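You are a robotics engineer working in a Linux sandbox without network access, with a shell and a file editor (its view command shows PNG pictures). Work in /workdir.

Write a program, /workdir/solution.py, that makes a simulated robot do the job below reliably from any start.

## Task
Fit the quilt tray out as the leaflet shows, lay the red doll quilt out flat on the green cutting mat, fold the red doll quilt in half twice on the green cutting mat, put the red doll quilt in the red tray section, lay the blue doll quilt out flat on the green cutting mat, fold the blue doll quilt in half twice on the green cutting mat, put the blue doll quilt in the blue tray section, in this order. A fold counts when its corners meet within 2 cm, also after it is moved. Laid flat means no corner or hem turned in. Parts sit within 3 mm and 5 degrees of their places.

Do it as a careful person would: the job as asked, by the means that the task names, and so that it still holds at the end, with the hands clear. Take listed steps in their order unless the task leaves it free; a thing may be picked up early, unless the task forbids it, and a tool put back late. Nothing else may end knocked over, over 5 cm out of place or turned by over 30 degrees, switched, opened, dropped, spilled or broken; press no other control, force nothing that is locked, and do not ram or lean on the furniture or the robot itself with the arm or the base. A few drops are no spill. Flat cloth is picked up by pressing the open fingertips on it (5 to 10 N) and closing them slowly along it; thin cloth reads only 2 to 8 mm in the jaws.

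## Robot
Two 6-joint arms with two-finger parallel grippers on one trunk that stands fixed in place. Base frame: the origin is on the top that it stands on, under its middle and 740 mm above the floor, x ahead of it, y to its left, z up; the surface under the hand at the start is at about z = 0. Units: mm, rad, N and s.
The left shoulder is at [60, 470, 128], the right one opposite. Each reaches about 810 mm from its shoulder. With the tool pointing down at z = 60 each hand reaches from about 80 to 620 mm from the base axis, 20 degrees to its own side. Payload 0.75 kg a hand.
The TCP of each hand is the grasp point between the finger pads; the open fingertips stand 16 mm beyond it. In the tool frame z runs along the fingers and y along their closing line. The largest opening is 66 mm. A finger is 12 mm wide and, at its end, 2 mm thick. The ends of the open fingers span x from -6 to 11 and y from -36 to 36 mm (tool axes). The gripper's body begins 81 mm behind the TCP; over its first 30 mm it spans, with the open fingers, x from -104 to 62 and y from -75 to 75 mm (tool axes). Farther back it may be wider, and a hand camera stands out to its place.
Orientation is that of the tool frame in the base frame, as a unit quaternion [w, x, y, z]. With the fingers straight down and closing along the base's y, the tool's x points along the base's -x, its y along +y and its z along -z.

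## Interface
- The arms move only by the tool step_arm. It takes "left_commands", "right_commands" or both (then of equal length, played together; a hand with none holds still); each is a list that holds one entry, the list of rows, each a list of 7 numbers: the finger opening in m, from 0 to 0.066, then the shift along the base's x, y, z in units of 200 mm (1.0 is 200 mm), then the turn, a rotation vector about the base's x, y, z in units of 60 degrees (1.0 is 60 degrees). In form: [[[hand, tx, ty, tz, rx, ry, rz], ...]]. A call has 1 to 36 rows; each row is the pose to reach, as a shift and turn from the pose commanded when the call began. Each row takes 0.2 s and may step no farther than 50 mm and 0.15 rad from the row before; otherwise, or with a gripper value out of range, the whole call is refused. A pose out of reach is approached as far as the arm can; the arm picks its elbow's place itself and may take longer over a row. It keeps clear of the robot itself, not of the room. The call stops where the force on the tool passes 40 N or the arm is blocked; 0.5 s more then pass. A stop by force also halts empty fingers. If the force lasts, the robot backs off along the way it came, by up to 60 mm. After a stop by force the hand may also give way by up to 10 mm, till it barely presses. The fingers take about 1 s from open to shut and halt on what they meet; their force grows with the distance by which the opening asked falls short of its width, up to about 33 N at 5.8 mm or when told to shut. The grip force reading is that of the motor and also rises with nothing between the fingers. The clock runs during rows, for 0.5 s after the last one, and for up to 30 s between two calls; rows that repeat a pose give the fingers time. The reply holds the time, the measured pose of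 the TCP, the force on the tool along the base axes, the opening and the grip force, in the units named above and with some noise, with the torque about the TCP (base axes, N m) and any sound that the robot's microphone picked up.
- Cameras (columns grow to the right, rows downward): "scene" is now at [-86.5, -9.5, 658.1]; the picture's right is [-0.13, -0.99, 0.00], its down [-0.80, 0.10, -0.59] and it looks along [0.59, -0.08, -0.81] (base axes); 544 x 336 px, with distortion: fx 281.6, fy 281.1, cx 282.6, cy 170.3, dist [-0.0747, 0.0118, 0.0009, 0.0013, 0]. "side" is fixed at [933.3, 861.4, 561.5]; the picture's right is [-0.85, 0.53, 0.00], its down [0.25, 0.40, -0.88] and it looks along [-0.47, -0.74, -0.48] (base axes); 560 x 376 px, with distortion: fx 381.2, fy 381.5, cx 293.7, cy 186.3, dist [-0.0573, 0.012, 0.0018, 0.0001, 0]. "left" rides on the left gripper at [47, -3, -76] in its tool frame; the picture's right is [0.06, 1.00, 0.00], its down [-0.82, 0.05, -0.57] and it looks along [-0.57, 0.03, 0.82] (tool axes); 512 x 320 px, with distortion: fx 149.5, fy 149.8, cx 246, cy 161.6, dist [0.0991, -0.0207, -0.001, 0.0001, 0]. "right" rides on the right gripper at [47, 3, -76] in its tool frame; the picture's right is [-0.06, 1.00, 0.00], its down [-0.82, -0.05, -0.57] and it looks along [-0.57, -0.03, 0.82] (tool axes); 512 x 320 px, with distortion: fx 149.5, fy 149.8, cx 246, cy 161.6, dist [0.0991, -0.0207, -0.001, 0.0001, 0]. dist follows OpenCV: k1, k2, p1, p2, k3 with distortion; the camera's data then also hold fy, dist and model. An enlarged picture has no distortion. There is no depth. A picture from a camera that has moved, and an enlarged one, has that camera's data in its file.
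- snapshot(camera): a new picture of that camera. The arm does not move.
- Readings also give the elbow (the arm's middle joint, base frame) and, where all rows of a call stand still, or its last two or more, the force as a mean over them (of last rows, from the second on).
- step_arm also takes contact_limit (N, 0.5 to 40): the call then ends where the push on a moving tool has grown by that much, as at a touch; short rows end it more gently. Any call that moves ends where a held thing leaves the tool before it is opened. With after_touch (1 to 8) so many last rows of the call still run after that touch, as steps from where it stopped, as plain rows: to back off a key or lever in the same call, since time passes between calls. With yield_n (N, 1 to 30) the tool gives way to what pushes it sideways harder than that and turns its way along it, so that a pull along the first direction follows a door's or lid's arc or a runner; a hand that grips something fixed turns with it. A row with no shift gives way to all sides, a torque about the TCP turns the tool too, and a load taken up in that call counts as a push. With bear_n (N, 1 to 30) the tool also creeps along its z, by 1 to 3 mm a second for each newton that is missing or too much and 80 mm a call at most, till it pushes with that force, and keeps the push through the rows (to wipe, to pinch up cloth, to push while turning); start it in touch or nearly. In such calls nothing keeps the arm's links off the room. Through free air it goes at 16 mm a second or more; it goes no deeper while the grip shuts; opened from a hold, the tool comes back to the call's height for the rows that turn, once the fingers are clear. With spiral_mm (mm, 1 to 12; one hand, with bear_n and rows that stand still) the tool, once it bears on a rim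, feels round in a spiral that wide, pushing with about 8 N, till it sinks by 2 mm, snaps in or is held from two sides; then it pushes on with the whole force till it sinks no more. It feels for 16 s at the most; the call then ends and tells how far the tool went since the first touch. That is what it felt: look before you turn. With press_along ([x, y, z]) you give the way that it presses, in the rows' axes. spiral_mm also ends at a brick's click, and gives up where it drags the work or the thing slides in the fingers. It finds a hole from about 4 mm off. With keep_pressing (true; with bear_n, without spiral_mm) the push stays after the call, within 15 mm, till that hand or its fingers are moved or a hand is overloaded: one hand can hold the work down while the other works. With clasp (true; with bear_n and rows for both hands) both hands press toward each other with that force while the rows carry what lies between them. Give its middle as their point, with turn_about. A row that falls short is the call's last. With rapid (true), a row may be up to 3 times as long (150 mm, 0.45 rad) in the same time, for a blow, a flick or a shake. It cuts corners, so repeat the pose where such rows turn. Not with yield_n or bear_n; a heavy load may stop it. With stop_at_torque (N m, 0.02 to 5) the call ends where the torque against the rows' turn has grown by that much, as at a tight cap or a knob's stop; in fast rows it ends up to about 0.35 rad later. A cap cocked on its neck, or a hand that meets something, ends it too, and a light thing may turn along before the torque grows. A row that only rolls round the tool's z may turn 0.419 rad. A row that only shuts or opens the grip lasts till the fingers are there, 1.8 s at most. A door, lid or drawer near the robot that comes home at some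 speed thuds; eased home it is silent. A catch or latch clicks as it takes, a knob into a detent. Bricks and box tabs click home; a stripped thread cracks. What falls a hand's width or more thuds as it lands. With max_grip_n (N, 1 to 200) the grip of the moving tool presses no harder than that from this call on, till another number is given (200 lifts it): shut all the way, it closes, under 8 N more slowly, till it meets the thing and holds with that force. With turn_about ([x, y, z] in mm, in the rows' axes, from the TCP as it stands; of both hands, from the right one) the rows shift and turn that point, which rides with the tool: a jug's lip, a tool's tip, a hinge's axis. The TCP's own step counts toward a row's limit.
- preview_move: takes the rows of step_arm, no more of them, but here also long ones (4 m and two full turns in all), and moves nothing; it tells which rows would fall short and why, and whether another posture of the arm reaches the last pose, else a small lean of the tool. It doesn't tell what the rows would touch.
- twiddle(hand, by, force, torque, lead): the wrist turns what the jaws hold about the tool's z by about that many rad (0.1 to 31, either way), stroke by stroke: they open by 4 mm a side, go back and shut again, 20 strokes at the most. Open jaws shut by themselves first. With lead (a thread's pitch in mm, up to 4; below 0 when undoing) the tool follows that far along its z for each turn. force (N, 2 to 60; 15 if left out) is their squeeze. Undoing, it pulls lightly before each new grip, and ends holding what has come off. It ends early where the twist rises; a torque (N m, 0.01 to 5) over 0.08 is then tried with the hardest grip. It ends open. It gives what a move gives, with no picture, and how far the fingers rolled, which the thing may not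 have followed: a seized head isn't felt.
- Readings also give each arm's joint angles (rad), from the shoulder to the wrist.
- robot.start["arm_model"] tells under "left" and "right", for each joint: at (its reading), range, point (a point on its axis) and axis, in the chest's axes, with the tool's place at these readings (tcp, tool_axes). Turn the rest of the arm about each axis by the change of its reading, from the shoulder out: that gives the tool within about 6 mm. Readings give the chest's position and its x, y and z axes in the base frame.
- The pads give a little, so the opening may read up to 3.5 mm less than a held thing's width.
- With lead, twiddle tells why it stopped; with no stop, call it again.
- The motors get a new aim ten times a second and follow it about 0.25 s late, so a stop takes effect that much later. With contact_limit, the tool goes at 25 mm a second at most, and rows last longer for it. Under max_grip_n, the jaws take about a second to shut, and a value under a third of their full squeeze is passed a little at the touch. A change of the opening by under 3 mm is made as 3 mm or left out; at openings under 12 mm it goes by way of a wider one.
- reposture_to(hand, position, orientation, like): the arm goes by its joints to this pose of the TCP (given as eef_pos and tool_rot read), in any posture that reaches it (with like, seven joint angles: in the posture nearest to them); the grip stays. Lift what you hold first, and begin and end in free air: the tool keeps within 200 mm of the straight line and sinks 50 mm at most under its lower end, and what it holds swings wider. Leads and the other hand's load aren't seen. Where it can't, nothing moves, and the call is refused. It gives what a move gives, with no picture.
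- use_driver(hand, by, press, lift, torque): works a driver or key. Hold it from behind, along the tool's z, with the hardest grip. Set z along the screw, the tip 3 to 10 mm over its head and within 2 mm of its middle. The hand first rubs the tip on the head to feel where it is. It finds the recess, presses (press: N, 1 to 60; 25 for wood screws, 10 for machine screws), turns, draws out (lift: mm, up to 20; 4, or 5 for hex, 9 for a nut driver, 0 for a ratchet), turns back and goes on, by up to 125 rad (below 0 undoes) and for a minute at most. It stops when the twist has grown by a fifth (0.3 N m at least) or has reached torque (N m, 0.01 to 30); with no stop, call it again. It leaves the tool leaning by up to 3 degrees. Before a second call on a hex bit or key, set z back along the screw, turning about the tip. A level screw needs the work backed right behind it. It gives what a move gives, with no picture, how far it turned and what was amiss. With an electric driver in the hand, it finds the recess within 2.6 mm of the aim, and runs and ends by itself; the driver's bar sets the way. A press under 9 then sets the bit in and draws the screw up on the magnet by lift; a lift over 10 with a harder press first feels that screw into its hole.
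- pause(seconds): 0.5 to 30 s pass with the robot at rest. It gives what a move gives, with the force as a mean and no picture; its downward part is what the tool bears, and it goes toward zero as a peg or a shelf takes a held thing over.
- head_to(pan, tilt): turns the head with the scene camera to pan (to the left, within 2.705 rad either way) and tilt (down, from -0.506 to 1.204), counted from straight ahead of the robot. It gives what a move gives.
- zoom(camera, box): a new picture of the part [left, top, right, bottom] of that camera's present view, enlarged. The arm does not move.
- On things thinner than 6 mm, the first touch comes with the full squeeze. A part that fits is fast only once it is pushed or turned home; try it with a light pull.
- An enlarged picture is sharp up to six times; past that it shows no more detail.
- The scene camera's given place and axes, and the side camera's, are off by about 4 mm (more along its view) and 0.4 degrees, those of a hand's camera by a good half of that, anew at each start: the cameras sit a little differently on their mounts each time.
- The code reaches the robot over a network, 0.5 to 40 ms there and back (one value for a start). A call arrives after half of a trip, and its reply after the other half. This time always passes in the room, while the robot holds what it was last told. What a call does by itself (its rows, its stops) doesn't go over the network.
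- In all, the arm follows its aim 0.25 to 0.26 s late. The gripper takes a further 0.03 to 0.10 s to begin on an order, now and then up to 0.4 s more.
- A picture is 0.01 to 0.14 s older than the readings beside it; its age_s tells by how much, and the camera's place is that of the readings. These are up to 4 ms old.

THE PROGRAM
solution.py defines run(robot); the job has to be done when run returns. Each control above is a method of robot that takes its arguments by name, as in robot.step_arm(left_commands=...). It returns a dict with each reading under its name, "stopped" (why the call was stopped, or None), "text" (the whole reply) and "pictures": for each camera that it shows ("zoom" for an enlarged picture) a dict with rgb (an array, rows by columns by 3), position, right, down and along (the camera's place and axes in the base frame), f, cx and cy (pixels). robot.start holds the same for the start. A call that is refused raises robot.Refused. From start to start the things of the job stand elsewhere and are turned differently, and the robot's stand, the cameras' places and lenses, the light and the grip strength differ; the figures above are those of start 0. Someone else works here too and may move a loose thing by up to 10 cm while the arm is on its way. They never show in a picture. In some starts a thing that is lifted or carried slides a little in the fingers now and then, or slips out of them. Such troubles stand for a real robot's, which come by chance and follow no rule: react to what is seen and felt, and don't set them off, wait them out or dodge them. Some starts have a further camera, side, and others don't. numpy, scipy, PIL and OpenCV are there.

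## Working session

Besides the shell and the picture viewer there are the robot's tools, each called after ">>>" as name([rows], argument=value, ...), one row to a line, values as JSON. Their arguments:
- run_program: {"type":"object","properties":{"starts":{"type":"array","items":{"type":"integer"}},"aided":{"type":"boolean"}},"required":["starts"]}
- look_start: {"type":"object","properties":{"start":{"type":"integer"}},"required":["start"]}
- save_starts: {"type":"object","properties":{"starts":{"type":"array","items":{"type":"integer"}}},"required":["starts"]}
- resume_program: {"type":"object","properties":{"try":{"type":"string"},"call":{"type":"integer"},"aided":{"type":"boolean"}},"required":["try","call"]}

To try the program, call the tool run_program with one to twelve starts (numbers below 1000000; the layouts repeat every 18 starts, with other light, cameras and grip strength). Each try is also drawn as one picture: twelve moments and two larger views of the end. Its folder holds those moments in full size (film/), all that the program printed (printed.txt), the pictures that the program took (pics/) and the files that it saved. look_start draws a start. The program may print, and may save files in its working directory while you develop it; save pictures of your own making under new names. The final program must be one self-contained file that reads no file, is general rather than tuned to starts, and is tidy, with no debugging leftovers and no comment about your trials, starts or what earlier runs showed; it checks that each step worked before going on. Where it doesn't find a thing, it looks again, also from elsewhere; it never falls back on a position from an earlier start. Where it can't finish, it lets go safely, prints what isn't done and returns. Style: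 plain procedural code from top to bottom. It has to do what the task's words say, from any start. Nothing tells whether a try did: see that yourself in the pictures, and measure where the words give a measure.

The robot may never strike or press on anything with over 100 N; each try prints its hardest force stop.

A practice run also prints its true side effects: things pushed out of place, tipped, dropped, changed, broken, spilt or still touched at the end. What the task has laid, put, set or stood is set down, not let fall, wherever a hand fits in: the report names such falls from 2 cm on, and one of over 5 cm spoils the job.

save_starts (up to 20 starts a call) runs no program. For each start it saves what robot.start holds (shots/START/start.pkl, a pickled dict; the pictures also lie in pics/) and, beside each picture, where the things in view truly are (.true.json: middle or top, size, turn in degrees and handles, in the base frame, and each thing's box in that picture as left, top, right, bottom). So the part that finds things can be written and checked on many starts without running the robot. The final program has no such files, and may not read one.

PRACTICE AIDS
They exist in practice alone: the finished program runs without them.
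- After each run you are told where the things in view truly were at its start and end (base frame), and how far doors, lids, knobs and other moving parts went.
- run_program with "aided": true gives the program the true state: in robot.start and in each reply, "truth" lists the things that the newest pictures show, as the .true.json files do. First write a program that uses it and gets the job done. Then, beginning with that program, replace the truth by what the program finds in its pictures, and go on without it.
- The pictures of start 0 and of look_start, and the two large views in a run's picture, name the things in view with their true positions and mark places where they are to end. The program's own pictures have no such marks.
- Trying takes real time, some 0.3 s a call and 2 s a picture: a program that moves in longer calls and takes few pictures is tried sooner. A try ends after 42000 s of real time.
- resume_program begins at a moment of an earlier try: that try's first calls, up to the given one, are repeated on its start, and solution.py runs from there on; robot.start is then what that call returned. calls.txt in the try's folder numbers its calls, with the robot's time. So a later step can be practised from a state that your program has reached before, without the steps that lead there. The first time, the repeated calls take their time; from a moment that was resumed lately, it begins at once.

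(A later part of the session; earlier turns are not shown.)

```bash
cd /workdir && cat src/20_camera.py src/30_shapes.py
```

```text
# ---------------------------------------------------------------- cameras

def project(camera, points):
    """The pixels at which points are seen."""
    offset = np.asarray(points, float) - camera["position"]
    depth = np.maximum(offset @ camera["along"], 1.0)
    x, y = offset @ camera["right"] / depth, offset @ camera["down"] / depth
    if "dist" in camera:
        k1, k2, p1, p2 = camera["dist"][:4]
        r = x * x + y * y
        scale = 1 + k1 * np.minimum(r, 3.5) + k2 * np.minimum(r, 3.5) ** 2
        x, y = (x * scale + 2 * p1 * x * y + p2 * (r + 2 * x * x),
                y * scale + 2 * p2 * x * y + p1 * (r + 2 * y * y))
    return np.stack([camera["f"] * x + camera["cx"], camera.get("fy", camera["f"]) * y + camera["cy"]], -1)


def rays(camera, pixels):
    lens = np.array([[camera["f"], 0, camera["cx"]], [0, camera.get("fy", camera["f"]), camera["cy"]], [0, 0, 1]])
    plain = cv2.undistortPointsIter(np.asarray(pixels, float).reshape(-1, 1, 2), lens,
                                    np.array(camera.get("dist", np.zeros(5))), None, None, (3, 30, 1e-6))[:, 0]
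    return plain[:, :1] * camera["right"] + plain[:, 1:] * camera["down"] + camera["along"]


def on_plane(origin, directions, z=0.0):
    """Where rays from a point meet a level plane."""
    return (origin + directions * (z - origin[2]) / np.minimum(directions[:, 2:], -1e-3))[:, :2]


def shifted(camera, twist, pivot):
    """A camera shifted and turned about a pivot."""
    rotation = spin(twist[3:])
    axes = {key: rotation @ camera[key] for key in ("right", "down", "along")}
    return {**camera, **axes, "position": pivot + twist[:3] + rotation @ (camera["position"] - pivot)}


def corrected(name, camera):
    """A camera's data with what is known of its error taken out."""
    camera = {**camera, "mat colour": state["mat colour"].get(name)}
    if name == "scene":
        return shifted(camera, state["scene error"], camera["position"])
    tip, axes = read_tool(name)
    return shifted(camera, pose_error(name, tip, axes), tip)


def present_view(name):
    """The corrected data of a camera as it stands now."""
    camera, tip, axes = state["mounts"][name]
    if name != "scene":
        tip_now, axes_now = read_tool(name)
        camera = shifted(camera, np.r_[tip_now - tip, spin_between(axes, axes_now)], tip)
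    return corrected(name, camera)


def snapshot(name):
    camera = call("snapshot", camera=name)["pictures"][name]
    state["mounts"][name] = (camera, *(read_tool(name) if name in HANDS else (None, None)))
    return corrected(name, camera)


def zoom(name, points):
    """An enlarged picture that takes in the points."""
    view = present_view(name)
    size = np.array(view["rgb"].shape[1::-1])
    pixels = project(view, points)
    low = np.clip(pixels.min(0), 0, size - 40)
    high = np.clip(pixels.max(0), low + 40, size)
    reply = call("zoom", camera=name, box=[int(value) for value in (*low, *high)])
    return corrected(name, reply["pictures"]["zoom"])


def from_above(camera, low, high, z=0.0, scale=1.0):
    """A level patch of the room as a map: rows run along x, columns along y."""
    grid = np.stack(np.meshgrid(np.arange(low[0], high[0], scale), np.arange(low[1], high[1], scale),
                                indexing="ij"), -1)
    pixels = project(camera, at_height(grid, z)).astype(np.float32)
    return cv2.remap(np.ascontiguousarray(camera["rgb"]), pixels[..., 0], pixels[..., 1], cv2.INTER_LINEAR)


def hue_mask(rgb, hues, least_saturation, least_value=50, blur=1.0):
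    """The pixels whose hue (in degrees) lies in a range."""
    hsv = cv2.cvtColor(cv2.GaussianBlur(np.ascontiguousarray(rgb), (0, 0), blur), cv2.COLOR_RGB2HSV_FULL)
    inside = (hsv[..., 0] * (360 / 256) - hues[0]) % 360 <= hues[1] - hues[0]
    return inside & (hsv[..., 1] >= least_saturation) & (hsv[..., 2] >= least_value)


def largest(mask):
    labels, count = ndimage.label(mask)
    if not count:
        return mask
    return labels == 1 + np.argmax(np.bincount(labels.ravel())[1:])


# ---------------------------------------------------------------- calibration on the mat's grid

def green(rgb):
    return hue_mask(rgb, (78, 182), 26, blur=1.5)


def tones(rgb):
    """How magenta, how warm and how bright pixels are, on a log scale."""
    return np.log(rgb + 10.0) @ np.array([[1, 1, 0], [-2, 0, 1], [1, -1, 0]])


def note_mat_colour(name, camera):
    state["mat colour"][name] = np.median(tones(camera["rgb"][largest(green(camera["rgb"]))]), 0)


def grid_marks(camera):
    """Pixels on the mat's bright lines, and the lines' normals there."""
    inside = ndimage.binary_erosion(largest(ndimage.binary_closing(green(camera["rgb"]), iterations=2)), iterations=4)
    light = np.log(camera["rgb"][..., :2].mean(2) + 10.0)
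    du, dv, duu, dvv, duv = (ndimage.gaussian_filter(light, 1.3, order=order)
                             for order in ((0, 1), (1, 0), (0, 2), (2, 0), (1, 1)))
    bend = (duu + dvv) / 2 - np.hypot((duu - dvv) / 2, duv)
    angle = 0.5 * np.arctan2(-2 * duv, dvv - duu)
    normal = np.stack([np.cos(angle), np.sin(angle)], -1)
    to_crest = -(du * normal[..., 0] + dv * normal[..., 1]) / np.minimum(bend, -1e-9)
    crest = inside & (abs(to_crest) < 0.55) & (bend < 0)
    if crest.sum() < 500:
        return np.zeros((0, 2)), np.zeros((0, 2))
    crest &= bend < np.percentile(bend[crest], 18)
    return np.argwhere(crest)[:, ::-1] + to_crest[crest, None] * normal[crest], normal[crest]


def on_mat(points):
    """Plane points in the mat's own axes."""
    return turned(points - state["mat"][:2], -state["mat"][2])


def fit_grid(camera, pivot):
    """The camera's error by the mat's grid, and its covariance; None where the grid doesn't fit."""
    pixels, normals = grid_marks(camera)
    if len(pixels) < 150:
        return None
    directions = rays(camera, pixels)

    def landing(directions, twist):
        origin = pivot + twist[:3] + spin(twist[3:]) @ (camera["position"] - pivot)
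        return on_mat(on_plane(origin, directions @ spin(twist[3:]).T))

    still, index = np.zeros(6), np.arange(len(pixels))
    spots = landing(directions, still)
    tangent = landing(rays(camera, pixels + normals[:, ::-1] * [-1, 1]), still) - spots
    axis = (abs(tangent[:, 0]) > abs(tangent[:, 1])).astype(int)
    per_pixel = abs(landing(rays(camera, pixels + normals), still) - spots)[index, axis].clip(0.3)
    prior = np.diag(np.array([8, 8, 8, 0.06, 0.06, 0.06]) ** -2.0)
    best = (0.25, None)
    for tilt in ((0, 0), (0.05, 0), (-0.05, 0), (0, 0.05), (0, -0.05)):
        twist = np.r_[0, 0, 0, tilt, 0]
        for width in (12, 8, 8, 5, 5, 3, 3, 2, 1, 1, 0.6, 0.6):
            across = landing(directions, twist)[index, axis]
            off = (across - np.clip(np.round(across / MAT_GRID), -3, 3) * MAT_GRID) / per_pixel
            slope = np.stack([(landing(directions, twist + nudge)[index, axis] - across) / per_pixel / 1e-4
                              for nudge in np.eye(6) * 1e-4], 1)
            weight = 0.1 / (width * (1 + (off / width) ** 2)) ** 2
            covariance = np.linalg.inv(slope.T @ (slope * weight[:, None]) + prior)
            twist = twist - covariance @ (slope.T @ (weight * off) + prior @ twist)
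            twist[:2] = turned(wrap(turned(twist[:2], -state["mat"][2]), MAT_GRID), state["mat"][2])
        share = np.mean(abs(off) < 0.8) - 5 * np.mean(abs(landing(directions, twist)).max(1) > MAT_HALF + 5)
        if share > best[0] + 0.02:
            best = (share, (twist, covariance))
    return best[1]


def square_around(middle, half, z=0.0):
    return at_height(middle[:2] + half * np.array([[-1, -1], [-1, 1], [1, 1], [1, -1]]), z)


def find_mat():
    """Finds the mat with the scene camera and corrects that camera by the grid."""
    state["scene error"] = np.zeros(6)
    camera = snapshot("scene")
    seen = largest(ndimage.binary_opening(green(camera["rgb"]), iterations=2))
    if seen.sum() < 2000:
        return False
    points = on_plane(camera["position"], rays(camera, np.argwhere(seen)[:, ::-1]))
    middle, size, angle = cv2.minAreaRect(points.astype(np.float32))
    if not 1.5 * MAT_HALF < min(size) <= max(size) < 2.3 * MAT_HALF:
        return False
    state["mat"] = np.r_[middle, wrap(np.radians(angle), np.pi / 2)]
    camera = zoom("scene", square_around(state["mat"], MAT_HALF + 20))
    pixels, _ = grid_marks(camera)
    if len(pixels) < 150:
        return False
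    marks = on_plane(camera["position"], rays(camera, pixels)) - middle
    yaws = state["mat"][2] + np.linspace(-0.08, 0.08, 41)
    phases = np.array([np.exp(2j * np.pi * turned(marks, -yaw) / MAT_GRID).mean(0) for yaw in yaws])
    best = np.argmax(abs(phases).sum(1))
    state["mat"] = np.r_[middle + turned(np.angle(phases[best]) * MAT_GRID / (2 * np.pi), yaws[best]), yaws[best]]
    fit = fit_grid(camera, camera["position"])
    if fit:
        state["scene error"] = fit[0]
        note_mat_colour("scene", camera)
    return fit is not None


def learn_offsets(hand):
    """Improves the hand's error model by one picture of the grid; tells whether that worked."""
    tip, axes = read_tool(hand)
    camera = snapshot(hand)
    fit = fit_grid(camera, true_tool(hand)[0])
    if fit is None:
        return False
    terms, doubt = error_terms(hand, tip, axes), state["doubt"][hand]
    spread = terms @ doubt @ terms.T + fit[1] + np.diag(np.array([0.4] * 3 + [0.002] * 3) ** 2)
    if fit[0] @ np.linalg.solve(spread, fit[0]) > 80:
        return False
    gain = doubt @ terms.T @ np.linalg.inv(spread)
    state["offsets"][hand] = state["offsets"][hand] + gain @ fit[0]
    state["doubt"][hand] = doubt - gain @ terms @ doubt
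    note_mat_colour(hand, camera)
    return True


def calibrate():
    """Ties the scene camera and both hands to the mat."""
    park()
    pan, tilt = state["readings"]["head pan, tilt"]
    for turn in ((0, 0), (0.3, 0), (-0.3, 0), (0, -0.2), (0, 0.2)):
        if any(turn):
            call("head_to", pan=pan + turn[0], tilt=min(tilt + turn[1], 1.2))
        if find_mat():
            break
    else:
        raise Unfinished("the cutting mat was not found")
    stations = ((-60, 120, 150, -0.5, 0), (-150, 130, 120, 0.4, 0), (-120, 40, 110, -0.3, 0.35),
                (20, 110, 110, -1.5, 0), (40, 90, 120, -0.8, 0.3), (-130, 100, 150, -1.3, 0))
    for hand in HANDS:
        good = 0
        for x, y, z, yaw, lean in stations:
            point = at_height(state["mat"][:2] + [x, y * SIDE[hand]], z)
            move({hand: reaching(hand, point, yaw * SIDE[hand], lean)}, rest=1)
            good += learn_offsets(hand)
        park([hand])
        if good < 2:
            raise Unfinished(f"the {hand} hand's camera could not see the mat's grid")


def begin(robot):
    start = robot.start
    state.clear()
    state.update(robot=robot, readings=dict(start),
                 opening={hand: WIDE_OPEN for hand in HANDS}, slack={hand: np.zeros(6) for hand in HANDS},
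                 offsets={hand: np.zeros(18) for hand in HANDS}, doubt={hand: np.eye(18) for hand in HANDS})
    state["mat colour"] = {}
    state["mounts"] = {hand: (start["pictures"][hand], *read_tool(hand)) for hand in HANDS}


# ---------------------------------------------------------------- finding the rigid things
# A thing's frame is a 4 x 4 matrix with its origin under its middle and its first axis along it.

def frame_of(place, axes):
    frame = np.eye(4)
    frame[:3, :3], frame[:3, 3] = axes, place
    return frame


def upright(place, yaw):
    return frame_of(place, spin(yaw * UP))


def placed(frame, points):
    return np.asarray(points, float) @ frame[:3, :3].T + frame[:3, 3]


def twisted(frame, twist):
    """A frame shifted and turned in its own axes."""
    return frame @ frame_of(twist[:3], spin(twist[3:]))


def twist_between(before, after):
    step = np.linalg.inv(before) @ after
    return np.r_[step[:3, 3], spin_between(np.eye(3), step[:3, :3])]


def loop(points):
    return list(zip(points, points[1:] + points[:1]))


def rim(u, v, z):
    return loop([(-u, -v, z), (u, -v, z), (u, v, z), (-u, v, z)])


def prism(profile, depth):
    """The edges of a profile drawn out to both sides by a vector."""
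    back, front = ([np.add(point, np.multiply(depth, side)) for point in profile] for side in (-1, 1))
    return loop(back) + loop(front) + list(zip(back, front))


def shape_of(edges, boxes, tops, spacing):
    """A thing's points along its edges, its solid boxes and its level faces (z, box, colour, outlined)."""
    points, directions = [], []
    for start, end in np.array(edges, float):
        count = max(2, int(np.linalg.norm(end - start) / spacing))
        points += [start + (end - start) * (index + 1) / (count + 1) for index in range(count)]
        directions += [unit(end - start)] * count
    boxes = np.array(boxes, float).reshape(-1, 3, 2)
    return {"points": np.array(points), "directions": np.array(directions), "boxes": boxes, "tops": tops,
            "radius": float(np.hypot(*abs(boxes[:, :2]).max((0, 2))))}


def tray_shape():
    edges = rim(203, 106, 50) + rim(195, 98, 50) + rim(195, 98, FLOOR) + [((0, -92, FLOOR), (0, 92, FLOOR))] * 2
    walls = [(-203, 203, 98, 106, 0, 50), (-203, 203, -106, -98, 0, 50), (195, 203, -106, 106, 0, 50),
             (-203, -195, -106, 106, 0, 50), (-203, 203, -106, 106, 0, FLOOR)]
    tops = [(50, (-203, 203, -106, 106), None, True), (50, (-195, 195, -98, 98), None, True),
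            (FLOOR, (-150, 0, -65, 65), "red", False), (FLOOR, (0, 150, -65, 65), "blue", False)]
    return shape_of(edges, walls, tops, 5.0)


def divider_shape():
    teeth = [(-97, -81), (-39, -21), (21, 39), (81, 97)]
    crest = [point for low, high in teeth
             for point in ((low, 0, NOTCH), (low, 0, 56), (high, 0, 56), (high, 0, NOTCH))]
    boxes = [(-97, 97, -6, 6, 0, NOTCH)] + [(low, high, -6, 6, 0, 56) for low, high in teeth]
    tops = [(56, (low, high, -6, 6), "pale", True) for low, high in teeth]
    tops += [(NOTCH, (middle - 14, middle + 14, -6, 6), "pale", False) for middle in (-60, 0, 60)]
    return shape_of(prism([(-97, 0, 0), *crest[1:-1], (97, 0, 0)], (0, 6, 0)), boxes, tops, 2.5)


def block_shape(colour):
    profile = [(0, v, z) for v, z in ((-16, 0), (-7, 0), (-7, GROOVE), (7, GROOVE), (7, 0),
                                      (16, 0), (16, 32), (-16, 32))]
    boxes = [(-20, 20, -16, 16, GROOVE, 32), (-20, 20, 7, 16, 0, 32), (-20, 20, -16, -7, 0, 32)]
    return shape_of(prism(profile, (20, 0, 0)), boxes, [(32, (-20, 20, -16, 16), colour, True)], 1.5)


def likeness(camera, rgb, colour):
    """How well pixels match a colour, from 0 to 1; the mat serves as the white balance."""
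    middle, spread = COLOURS[colour]
    return np.exp(-0.5 * (((tones(rgb) - camera["mat colour"] - middle) / spread) ** 2).sum(-1))


def box_means(image, box, half, reach):
    """An image's mean over a box (in cells from its middle), for all shifts up to a reach."""
    sums, size = cv2.integral(image.astype(np.float32)), 2 * reach + 1
    top, bottom, left, right = np.round(box).astype(int) + half - reach + [0, 1, 0, 1]
    total = sum(sign * sums[row:row + size, column:column + size]
                for sign, row, column in ((1, bottom, right), (-1, top, right), (-1, bottom, left), (1, top, left)))
    return total / ((bottom - top) * (right - left))


def search(camera, shape, middle, reach, yaws, cell=1.5, allowed=None):
    """The score and frame of the best upright match of a thing's level faces round a place."""
    reach = int(reach / cell)
    half = reach + int(shape["radius"] / cell) + 3
    cells = np.stack(np.mgrid[-half:half + 1, -half:half + 1], -1) * cell
    shifts = cells[half - reach:half + reach + 1, half - reach:half + reach + 1]
    smooth = cv2.GaussianBlur(np.ascontiguousarray(camera["rgb"]), (0, 0), 0.8)
    best = (0.0, None)
    for yaw in yaws:
        frame, patches, outline, colour = upright(middle, yaw), {}, [], []
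        for z, box, name, outlined in shape["tops"]:
            if z not in patches:
                pixels = project(camera, placed(frame, at_height(cells, z))).astype(np.float32)
                patch = cv2.remap(smooth, pixels[..., 0], pixels[..., 1], cv2.INTER_LINEAR).astype(np.float32)
                slopes = [np.tanh(np.linalg.norm(slope, axis=-1) / 30) for slope in np.gradient(patch, axis=(0, 1))]
                patches[z] = {None: patch, "slopes": slopes}
            layers = patches[z]
            u0, u1, v0, v1 = np.array(box) / cell
            if outlined:
                outline += [box_means(layers["slopes"][0], (u, u, v0, v1), half, reach) for u in (u0, u1)]
                outline += [box_means(layers["slopes"][1], (u0, u1, v, v), half, reach) for v in (v0, v1)]
            if name:
                if name not in layers:
                    layers[name] = likeness(camera, layers[None], name)
                colour.append(box_means(layers[name], (u0 + 1, u1 - 1, v0 + 1, v1 - 1), half, reach))
        score = np.sqrt(np.clip(outline, 0, 1)).mean(0) ** 2 * np.mean(colour, 0)
        places = placed(frame, at_height(shifts, 0.0))
        if allowed:
            score = score * allowed(places)
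        index = np.unravel_index(np.argmax(score), score.shape)
        if score[index] > best[0]:
            best = (float(score[index]), upright(places[index], yaw))
    return best


def hidden(eye, points, shape, frame):
    """Which points a thing hides from an eye."""
    inverse = np.linalg.inv(frame)
    start = placed(inverse, points)
    way = placed(inverse, eye) - start
    limits = (shape["boxes"] + [0.3, -0.3] - start[:, None, :, None]) / (way[:, None, :, None] + 1e-9)
    enter, leave = limits.min(3).max(2), limits.max(3).min(2)
    return ((enter < leave) & (leave > 0) & (enter < 1)).any(1)


def edge_images(camera):
    """A picture's colour slopes, and where it doesn't show the dark robot."""
    if "slopes" not in camera:
        smooth = cv2.GaussianBlur(camera["rgb"].astype(np.float32), (0, 0), 1.0)
        camera["slopes"] = np.gradient(smooth, axis=(0, 1))[::-1]
        bright, chroma = smooth.max(2), np.ptp(smooth, axis=2)
        robot = ndimage.binary_opening((bright < 100) & (chroma < 28), iterations=2)
        camera["clear"] = ndimage.binary_erosion(~robot, iterations=5).astype(np.float32)
    return camera["slopes"], camera["clear"]


def sample(image, pixels):
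    pixels = pixels.astype(np.float32)
    return cv2.remap(image, pixels[..., 0], pixels[..., 1], cv2.INTER_LINEAR)


def edge_offsets(camera, shape, frame, others, reach):
    """For a thing's visible edge points: the distance to the edge in the picture, its
    strength, how that distance changes with the frame, and the size of a pixel there."""
    (slope_u, slope_v), clear = edge_images(camera)
    points = placed(frame, shape["points"])
    pixels = project(camera, points)
    depth = (points - camera["position"]) @ camera["along"]
    seen = (depth > 20) & (sample(clear, pixels[None])[0] > 0.9)
    for thing in ((shape, frame), *others):
        seen &= ~hidden(camera["position"], points, *thing)
    if seen.sum() < 5:
        return np.zeros(0), np.zeros(0), np.zeros((0, 6)), np.zeros(0)
    own, pixels, size = shape["points"][seen], pixels[seen], depth[seen] / camera["f"]
    tangent = project(camera, placed(frame, own + shape["directions"][seen])) - pixels
    normal = tangent[:, ::-1] * [-1, 1] / np.linalg.norm(tangent, axis=1, keepdims=True).clip(1e-6)
    steps = np.linspace(-1, 1, 31) * np.clip(reach / size, 2.5, 30)[:, None]
    probes = pixels[:, None] + steps[..., None] * normal[:, None]
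    across = sample(slope_u, probes) * normal[:, None, :1] + sample(slope_v, probes) * normal[:, None, 1:]
    strength = np.linalg.norm(across, axis=2) * (sample(clear, probes) > 0.9)
    peak = (strength[:, 1:-1] >= strength[:, :-2]) & (strength[:, 1:-1] >= strength[:, 2:])
    choice = np.argmax(peak * np.sqrt(strength[:, 1:-1]) * np.exp(-np.linspace(-1, 1, 29) ** 2), 1)
    index = np.arange(len(own))
    change = np.stack([((project(camera, placed(twisted(frame, nudge), own)) - pixels) * normal).sum(1) / 1e-4
                       for nudge in np.eye(6) * 1e-4], 1)
    return steps[index, choice + 1], strength[index, choice + 1] * peak[index, choice], change, size


def fit_edges(cameras, shape, frame, doubt, others=(), reach=4.0):
    """Refines a thing's frame by its edges; also gives the share of them that were found.

    doubt tells how far the frame may be off along and about its own axes.
    """
    first, prior = frame, np.diag(np.asarray(doubt, float) ** -2)
    for part in (1, 1, 0.7, 0.5, 0.35, 0.25, 0.25):
        found = [edge_offsets(camera, shape, frame, others, reach * part) for camera in cameras]
        off, strength, change, size = (np.concatenate(column) for column in zip(*found))
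        if len(off) < 15:
            return first, 0.0
        width = np.maximum(0.4 * reach * part / size, 0.8)
        trust = strength ** 2 / (strength ** 2 + 10.0 ** 2)
        weight = 0.3 * trust / (width ** 2 + off ** 2) / (1 + (off / width) ** 2)
        normal_matrix = change.T @ (change * weight[:, None]) + prior
        frame = twisted(frame, np.linalg.solve(
            normal_matrix, change.T @ (weight * off) - prior @ twist_between(first, frame)))
    return frame, float(np.mean(trust * (abs(off) < np.maximum(1.2, 0.4 / size))))


def extent(shape, frame, margin=0.0):
    """The corners of a box round a thing."""
    low, high = shape["boxes"][:, :, 0].min(0) - margin, shape["boxes"][:, :, 1].max(0) + margin
    return placed(frame, [(u, v, z) for u in (low[0], high[0]) for v in (low[1], high[1])
                          for z in (low[2] + margin, high[2])])
```

```bash
cd /workdir && cat src/40_fit.py
```

```text
# ---------------------------------------------------------------- fitting out the tray

TRAY = tray_shape()
# width: between the fingers; tips: the fingertips' height on the part; entry: the way down into its seat.
DIVIDER = {"name": "divider", "shape": divider_shape(), "width": 12, "tips": 20, "entry": 52, "yaw step": 0.04}
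CEDAR = {"name": "cedar block", "shape": block_shape("cedar"), "width": 32, "tips": 9, "entry": 28, "yaw step": 0.13}
LAVENDER = {**CEDAR, "name": "lavender block", "shape": block_shape("lavender")}
FITTER = "right"
CARRY_HEIGHT = 84.0
GOOD_FIT = 0.5


def yaw_of(frame):
    return bearing(frame[:, 0])


def tool_frame(hand):
    return frame_of(*true_tool(hand))


def facing_out(frame):
    """Of a part's two like ways round, the one that suits the wrist."""
    ahead = heading(outward(FITTER, frame[:3, 3]) + 0.3) @ frame[:2, 0] > 0
    return frame if ahead else twisted(frame, np.r_[0, 0, 0, np.pi * UP])


def seat_of(notch):
    """Where the divider (notch None) or the block on a notch (its offset along the divider) belongs."""
    if notch is None:
        return twisted(state["tray"], np.r_[FLOOR * UP, np.pi / 2 * UP])
    return twisted(state["divider"], np.r_[notch, 0, NOTCH - GROOVE, 0, 0, 0])


def fixed_things():
    return [(shape, state[name]) for name, shape in (("tray", TRAY), ("divider", DIVIDER["shape"])) if name in state]


def note_tray(frame):
    """Records where the tray is; a divider that is in it goes along."""
    if "divider" in state:
        state["divider"] = frame @ np.linalg.inv(state["tray"]) @ state["divider"]
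    state["tray"] = frame


def tray_in_scene(near, reach):
    """A scene picture of the tray and the tray's frame in it, or None."""
    camera = zoom("scene", extent(TRAY, near, 25))
    frame, share = fit_edges([camera], TRAY, near, [5, 5, 1, 0.003, 0.003, 0.03])
    if share < 0.65:
        wide = snapshot("scene")
        _, frame = search(wide, TRAY, near[:3, 3], reach, yaw_of(near) + np.linspace(-0.6, 0.6, 25), cell=5)
        camera = zoom("scene", extent(TRAY, frame, 25))
        _, frame = search(camera, TRAY, frame[:3, 3], 24, yaw_of(frame) + np.linspace(-0.06, 0.06, 7), cell=2)
        frame, share = fit_edges([camera], TRAY, frame, [5, 5, 1, 0.003, 0.003, 0.03])
    return (camera, frame) if share > GOOD_FIT else None


def find_tray():
    near = state.get("tray", upright(at_height(state["mat"], 0), 0))
    for reach in (150 if "tray" in state else 480, 600):
        found = tray_in_scene(near, reach)
        if found:
            note_tray(found[1])
            return
        park()
    raise Unfinished("the tray was not found")


def best_part(camera, part, middle, reach, yaws):
    """The nearest sound match of a part that isn't fitted yet, or None."""
    top = part["shape"]["boxes"][:, 2].max()
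    tops = [placed(seat_of(notch), top * UP) for notch in state["fitted"] if notch is not None]
    taken = [on_plane(camera["position"], np.array([point - camera["position"]]), middle[2] + top)[0] for point in tops]

    def allowed(places):
        free = np.ones(places.shape[:2], bool)
        for place in taken:
            free &= np.linalg.norm(places[..., :2] - place[:2], axis=-1) > 25
        return free

    for _ in range(2):
        score, frame = search(camera, part["shape"], middle, reach, yaws, allowed=allowed)
        if score < 0.1:
            break
        frame, share = fit_edges([camera], part["shape"], frame, [3, 3, 4, 0.01, 0.01, 0.08], fixed_things(), 3.0)
        if share > GOOD_FIT:
            return facing_out(frame)
        taken.append(frame[:3, 3])
    return None


def find_part(part):
    """Looks for a part between the mat and the tray, then all over, then with the hand's camera."""
    between = at_height((state["mat"][:2] + state["tray"][:2, 3]) / 2, HOLDER_TOP)
    yaws = np.arange(0, np.pi, part["yaw step"])
    for reach in (200, 330):
        frame = best_part(zoom("scene", square_around(between, reach)), part, between, reach, yaws)
        if frame is not None:
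            return frame
        park()
    for shift in ((-110, 0, 0), (90, 0, 0), (-110, -170, 0), (90, -170, 0)):
        spot = between + shift
        move({FITTER: reaching(FITTER, spot + (-40, 0, 150), 0.0)}, rest=1)
        frame = best_part(snapshot(FITTER), part, spot, 140, yaws)
        if frame is not None:
            return frame
    raise Unfinished(f"the {part['name']} was not found")


def grasp_pose(part, frame):
    tip = frame[:3, 3] + part["tips"] * UP
    yaw = outward(FITTER, tip) + wrap(yaw_of(frame) - outward(FITTER, tip))
    return reaching(FITTER, tip, yaw, level=True, reach=585)


def holds(part):
    return part["width"] - 4.5 < gap(FITTER) < part["width"] + 2.5


def travel(goal, height):
    """Takes the fitting hand to a pose by way of a safe height."""
    now = where(FITTER)
    return move({FITTER: [raised(now, max(height - now[2], 0)), raised(goal, max(height - goal[2], 0)), goal]}, rest=1)


def take(part, frame):
    """Picks a part up; gives its frame in the tool's, or None where that failed."""
    shape, state["opening"][FITTER] = part["shape"], part["width"] + 18
    over = shape["boxes"][:, 2].max() - part["tips"] + 14
    travel(raised(grasp_pose(part, frame), over), CARRY_HEIGHT + 15)
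    frame, share = fit_edges([zoom(FITTER, extent(shape, frame, 25))], shape, frame,
                             [4, 4, 1.5, 0.01, 0.01, 0.08], fixed_things(), 5.0)
    if share < 0.35:
        return None
    goal = grasp_pose(part, frame)
    settle({FITTER: raised(goal, over - 6)}, within=1.2, tries=2)
    if move({FITTER: goal}, step=6, rest=1):
        return None
    grip([FITTER], 0.0, rows=2)
    if not holds(part):
        grip([FITTER], part["width"] + 18)
        return None
    held = np.linalg.inv(tool_frame(FITTER)) @ frame
    pitch = np.arctan2(held[2, 0], -held[0, 0])
    return frame_of(held[:3, 3] * [1, 0, 1], spin([0, pitch, 0]) @ FINGERS_DOWN)


def carrying(held, frame):
    """The hand's pose that puts the held part at a frame."""
    tool = frame @ np.linalg.inv(held)
    return pose_of(FITTER, tool[:3, 3], tool[:3, :3])


def watch_tray(others):
    """Pictures of the tray by the hand's camera and the scene camera, brought to agree on it; or None."""
    found = tray_in_scene(state["tray"], 150)
    if found is None:
        return None
    scene, in_scene = found
    if np.linalg.norm(in_scene[:3, 3] - state["tray"][:3, 3]) > 4:
        note_tray(in_scene)
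    close = snapshot(FITTER)
    frame, share = fit_edges([close], TRAY, state["tray"], [2, 2, 1.5, 0.004, 0.004, 0.006], others, 3.0)
    if share > GOOD_FIT:
        note_tray(frame)
    scene = zoom("scene", extent(DIVIDER["shape"], seat_of(None), 30) + [[0, 0, 0], [0, 0, 40]] * 4)
    step = state["tray"] @ np.linalg.inv(in_scene)
    return [close, shifted(scene, twist_between(np.eye(4), step), np.zeros(3))]


def refit_divider(cameras, others):
    frame, share = fit_edges(cameras, DIVIDER["shape"], state["divider"], [1.5, 1.5, 1, 0.02, 0.005, 0.01],
                             [(TRAY, state["tray"]), *others], 2.5)
    if share > 0.35:
        state["divider"] = frame


def part_in_hand(part, held, cameras):
    """Measures how a part sits in the fingers; None where it isn't seen there."""
    tool, best = tool_frame(FITTER), (0.35, None)
    guesses = [np.zeros(6)] + [np.r_[u, 0, z, 0, pitch, 0] for pitch in (0, -0.1, 0.1, -0.22, 0.22)
                               for z in (0, -5, -10) for u in (0, -6, 6)][1:]
    for guess in guesses:
        frame, share = fit_edges(cameras, part["shape"], twisted(tool @ held, guess),
                                 [4, 2.5, 4, 0.01, 0.08, 0.01], fixed_things())
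        if share > best[0]:
            best = (share, np.linalg.inv(tool) @ frame)
        if share > 0.55:
            break
    return best[1]


def line_up(part, notch, held):
    """Brings the held part exactly over its seat; gives its frame in the tool's, or None if it is lost."""
    for round_number in range(5):
        goal = raised(carrying(held, seat_of(notch)), part["entry"])
        if round_number == 0 or miss(FITTER, goal) > 15:
            aside = np.r_[-40 * state["tray"][:3, 0] * (notch is None), 0, 0, 0]
            travel(raised(goal + aside, 6), CARRY_HEIGHT + part["tips"])
        if not holds(part):
            return None
        in_hand = [(part["shape"], tool_frame(FITTER) @ held)]
        cameras = watch_tray(in_hand + fixed_things()[1:])
        if cameras is None:
            continue
        cameras[0] = zoom(FITTER, square_around(where(FITTER), 45, where(FITTER)[2]))
        measured = part_in_hand(part, held, cameras)
        held = held if measured is None else measured
        if notch is not None:
            refit_divider(cameras, [(part["shape"], tool_frame(FITTER) @ held)])
        goal = raised(carrying(held, seat_of(notch)), part["entry"])
        if round_number and miss(FITTER, goal) < 0.8:
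            break
        if miss(FITTER, goal) < 50:
            settle({FITTER: goal}, within=0.5)
    return held if holds(part) else None


def push_home(part, notch, held):
    """Lowers the held part into its seat; tells whether it got there."""
    goal = carrying(held, seat_of(notch))
    move({FITTER: raised(goal, -2)}, step=2.5, contact_limit=6)
    if where(FITTER)[2] > goal[2] + 3 and holds(part):
        hold_still([FITTER], rows=3, bear_n=10, spiral_mm=3)
    if where(FITTER)[2] > goal[2] + 3 and holds(part):
        move({FITTER: raised(goal, -2)}, step=2.5, contact_limit=10)
    if where(FITTER)[2] > goal[2] + 3 or not holds(part):
        return False
    hold_still([FITTER], rows=3, bear_n=12)
    return True


def let_go_of(part):
    grip([FITTER], part["width"] + 22)
    now = where(FITTER)
    move({FITTER: raised(now, max(CARRY_HEIGHT + 20 - now[2], 0))}, step=15, rest=1)


def part_at_seat(part, notch):
    """The frame of a part that is at or near its seat, or None; and whether it sits right."""
    cameras = watch_tray(fixed_things()[1:])
    if cameras is None:
        return None, False
    cameras[0] = zoom(FITTER, extent(part["shape"], seat_of(notch), 25))
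    if notch is not None:
        refit_divider(cameras, [(part["shape"], seat_of(notch))])
    seat = seat_of(notch)
    fits = [fit_edges(cameras, part["shape"], twisted(seat, np.r_[lift * UP, 0, 0, 0]),
                      [3, 3, 3, 0.05, 0.05, 0.05], fixed_things(), 3.0) for lift in (0, 5, 10)]
    frame, share = max(fits, key=lambda fit: fit[1])
    if share < 0.4:
        return None, False
    off = twist_between(seat, frame)
    return frame, np.linalg.norm(off[:3]) < 2.7 and np.linalg.norm(off[3:]) < 0.075


def fit_part(part, notch):
    frame = None
    for _ in range(7):
        held = take(part, find_part(part) if frame is None else frame)
        frame = None
        if held is None:
            park()
            continue
        for _ in range(4):
            held = line_up(part, notch, held)
            if held is None or push_home(part, notch, held):
                break
        else:
            move({FITTER: carrying(held, seat_of(notch))}, step=4, contact_limit=5)
        let_go_of(part)
        frame, sits = part_at_seat(part, notch)
        if sits:
            state.setdefault("divider", frame)
            state["fitted"].append(notch)
            return
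    raise Unfinished(f"the {part['name']} could not be fitted")


def fit_out_tray():
    state["fitted"] = []
    find_tray()
    for part, notch in ((DIVIDER, None), (CEDAR, 60.0), (CEDAR, -60.0), (LAVENDER, 0.0)):
        fit_part(part, notch)
    park()
```

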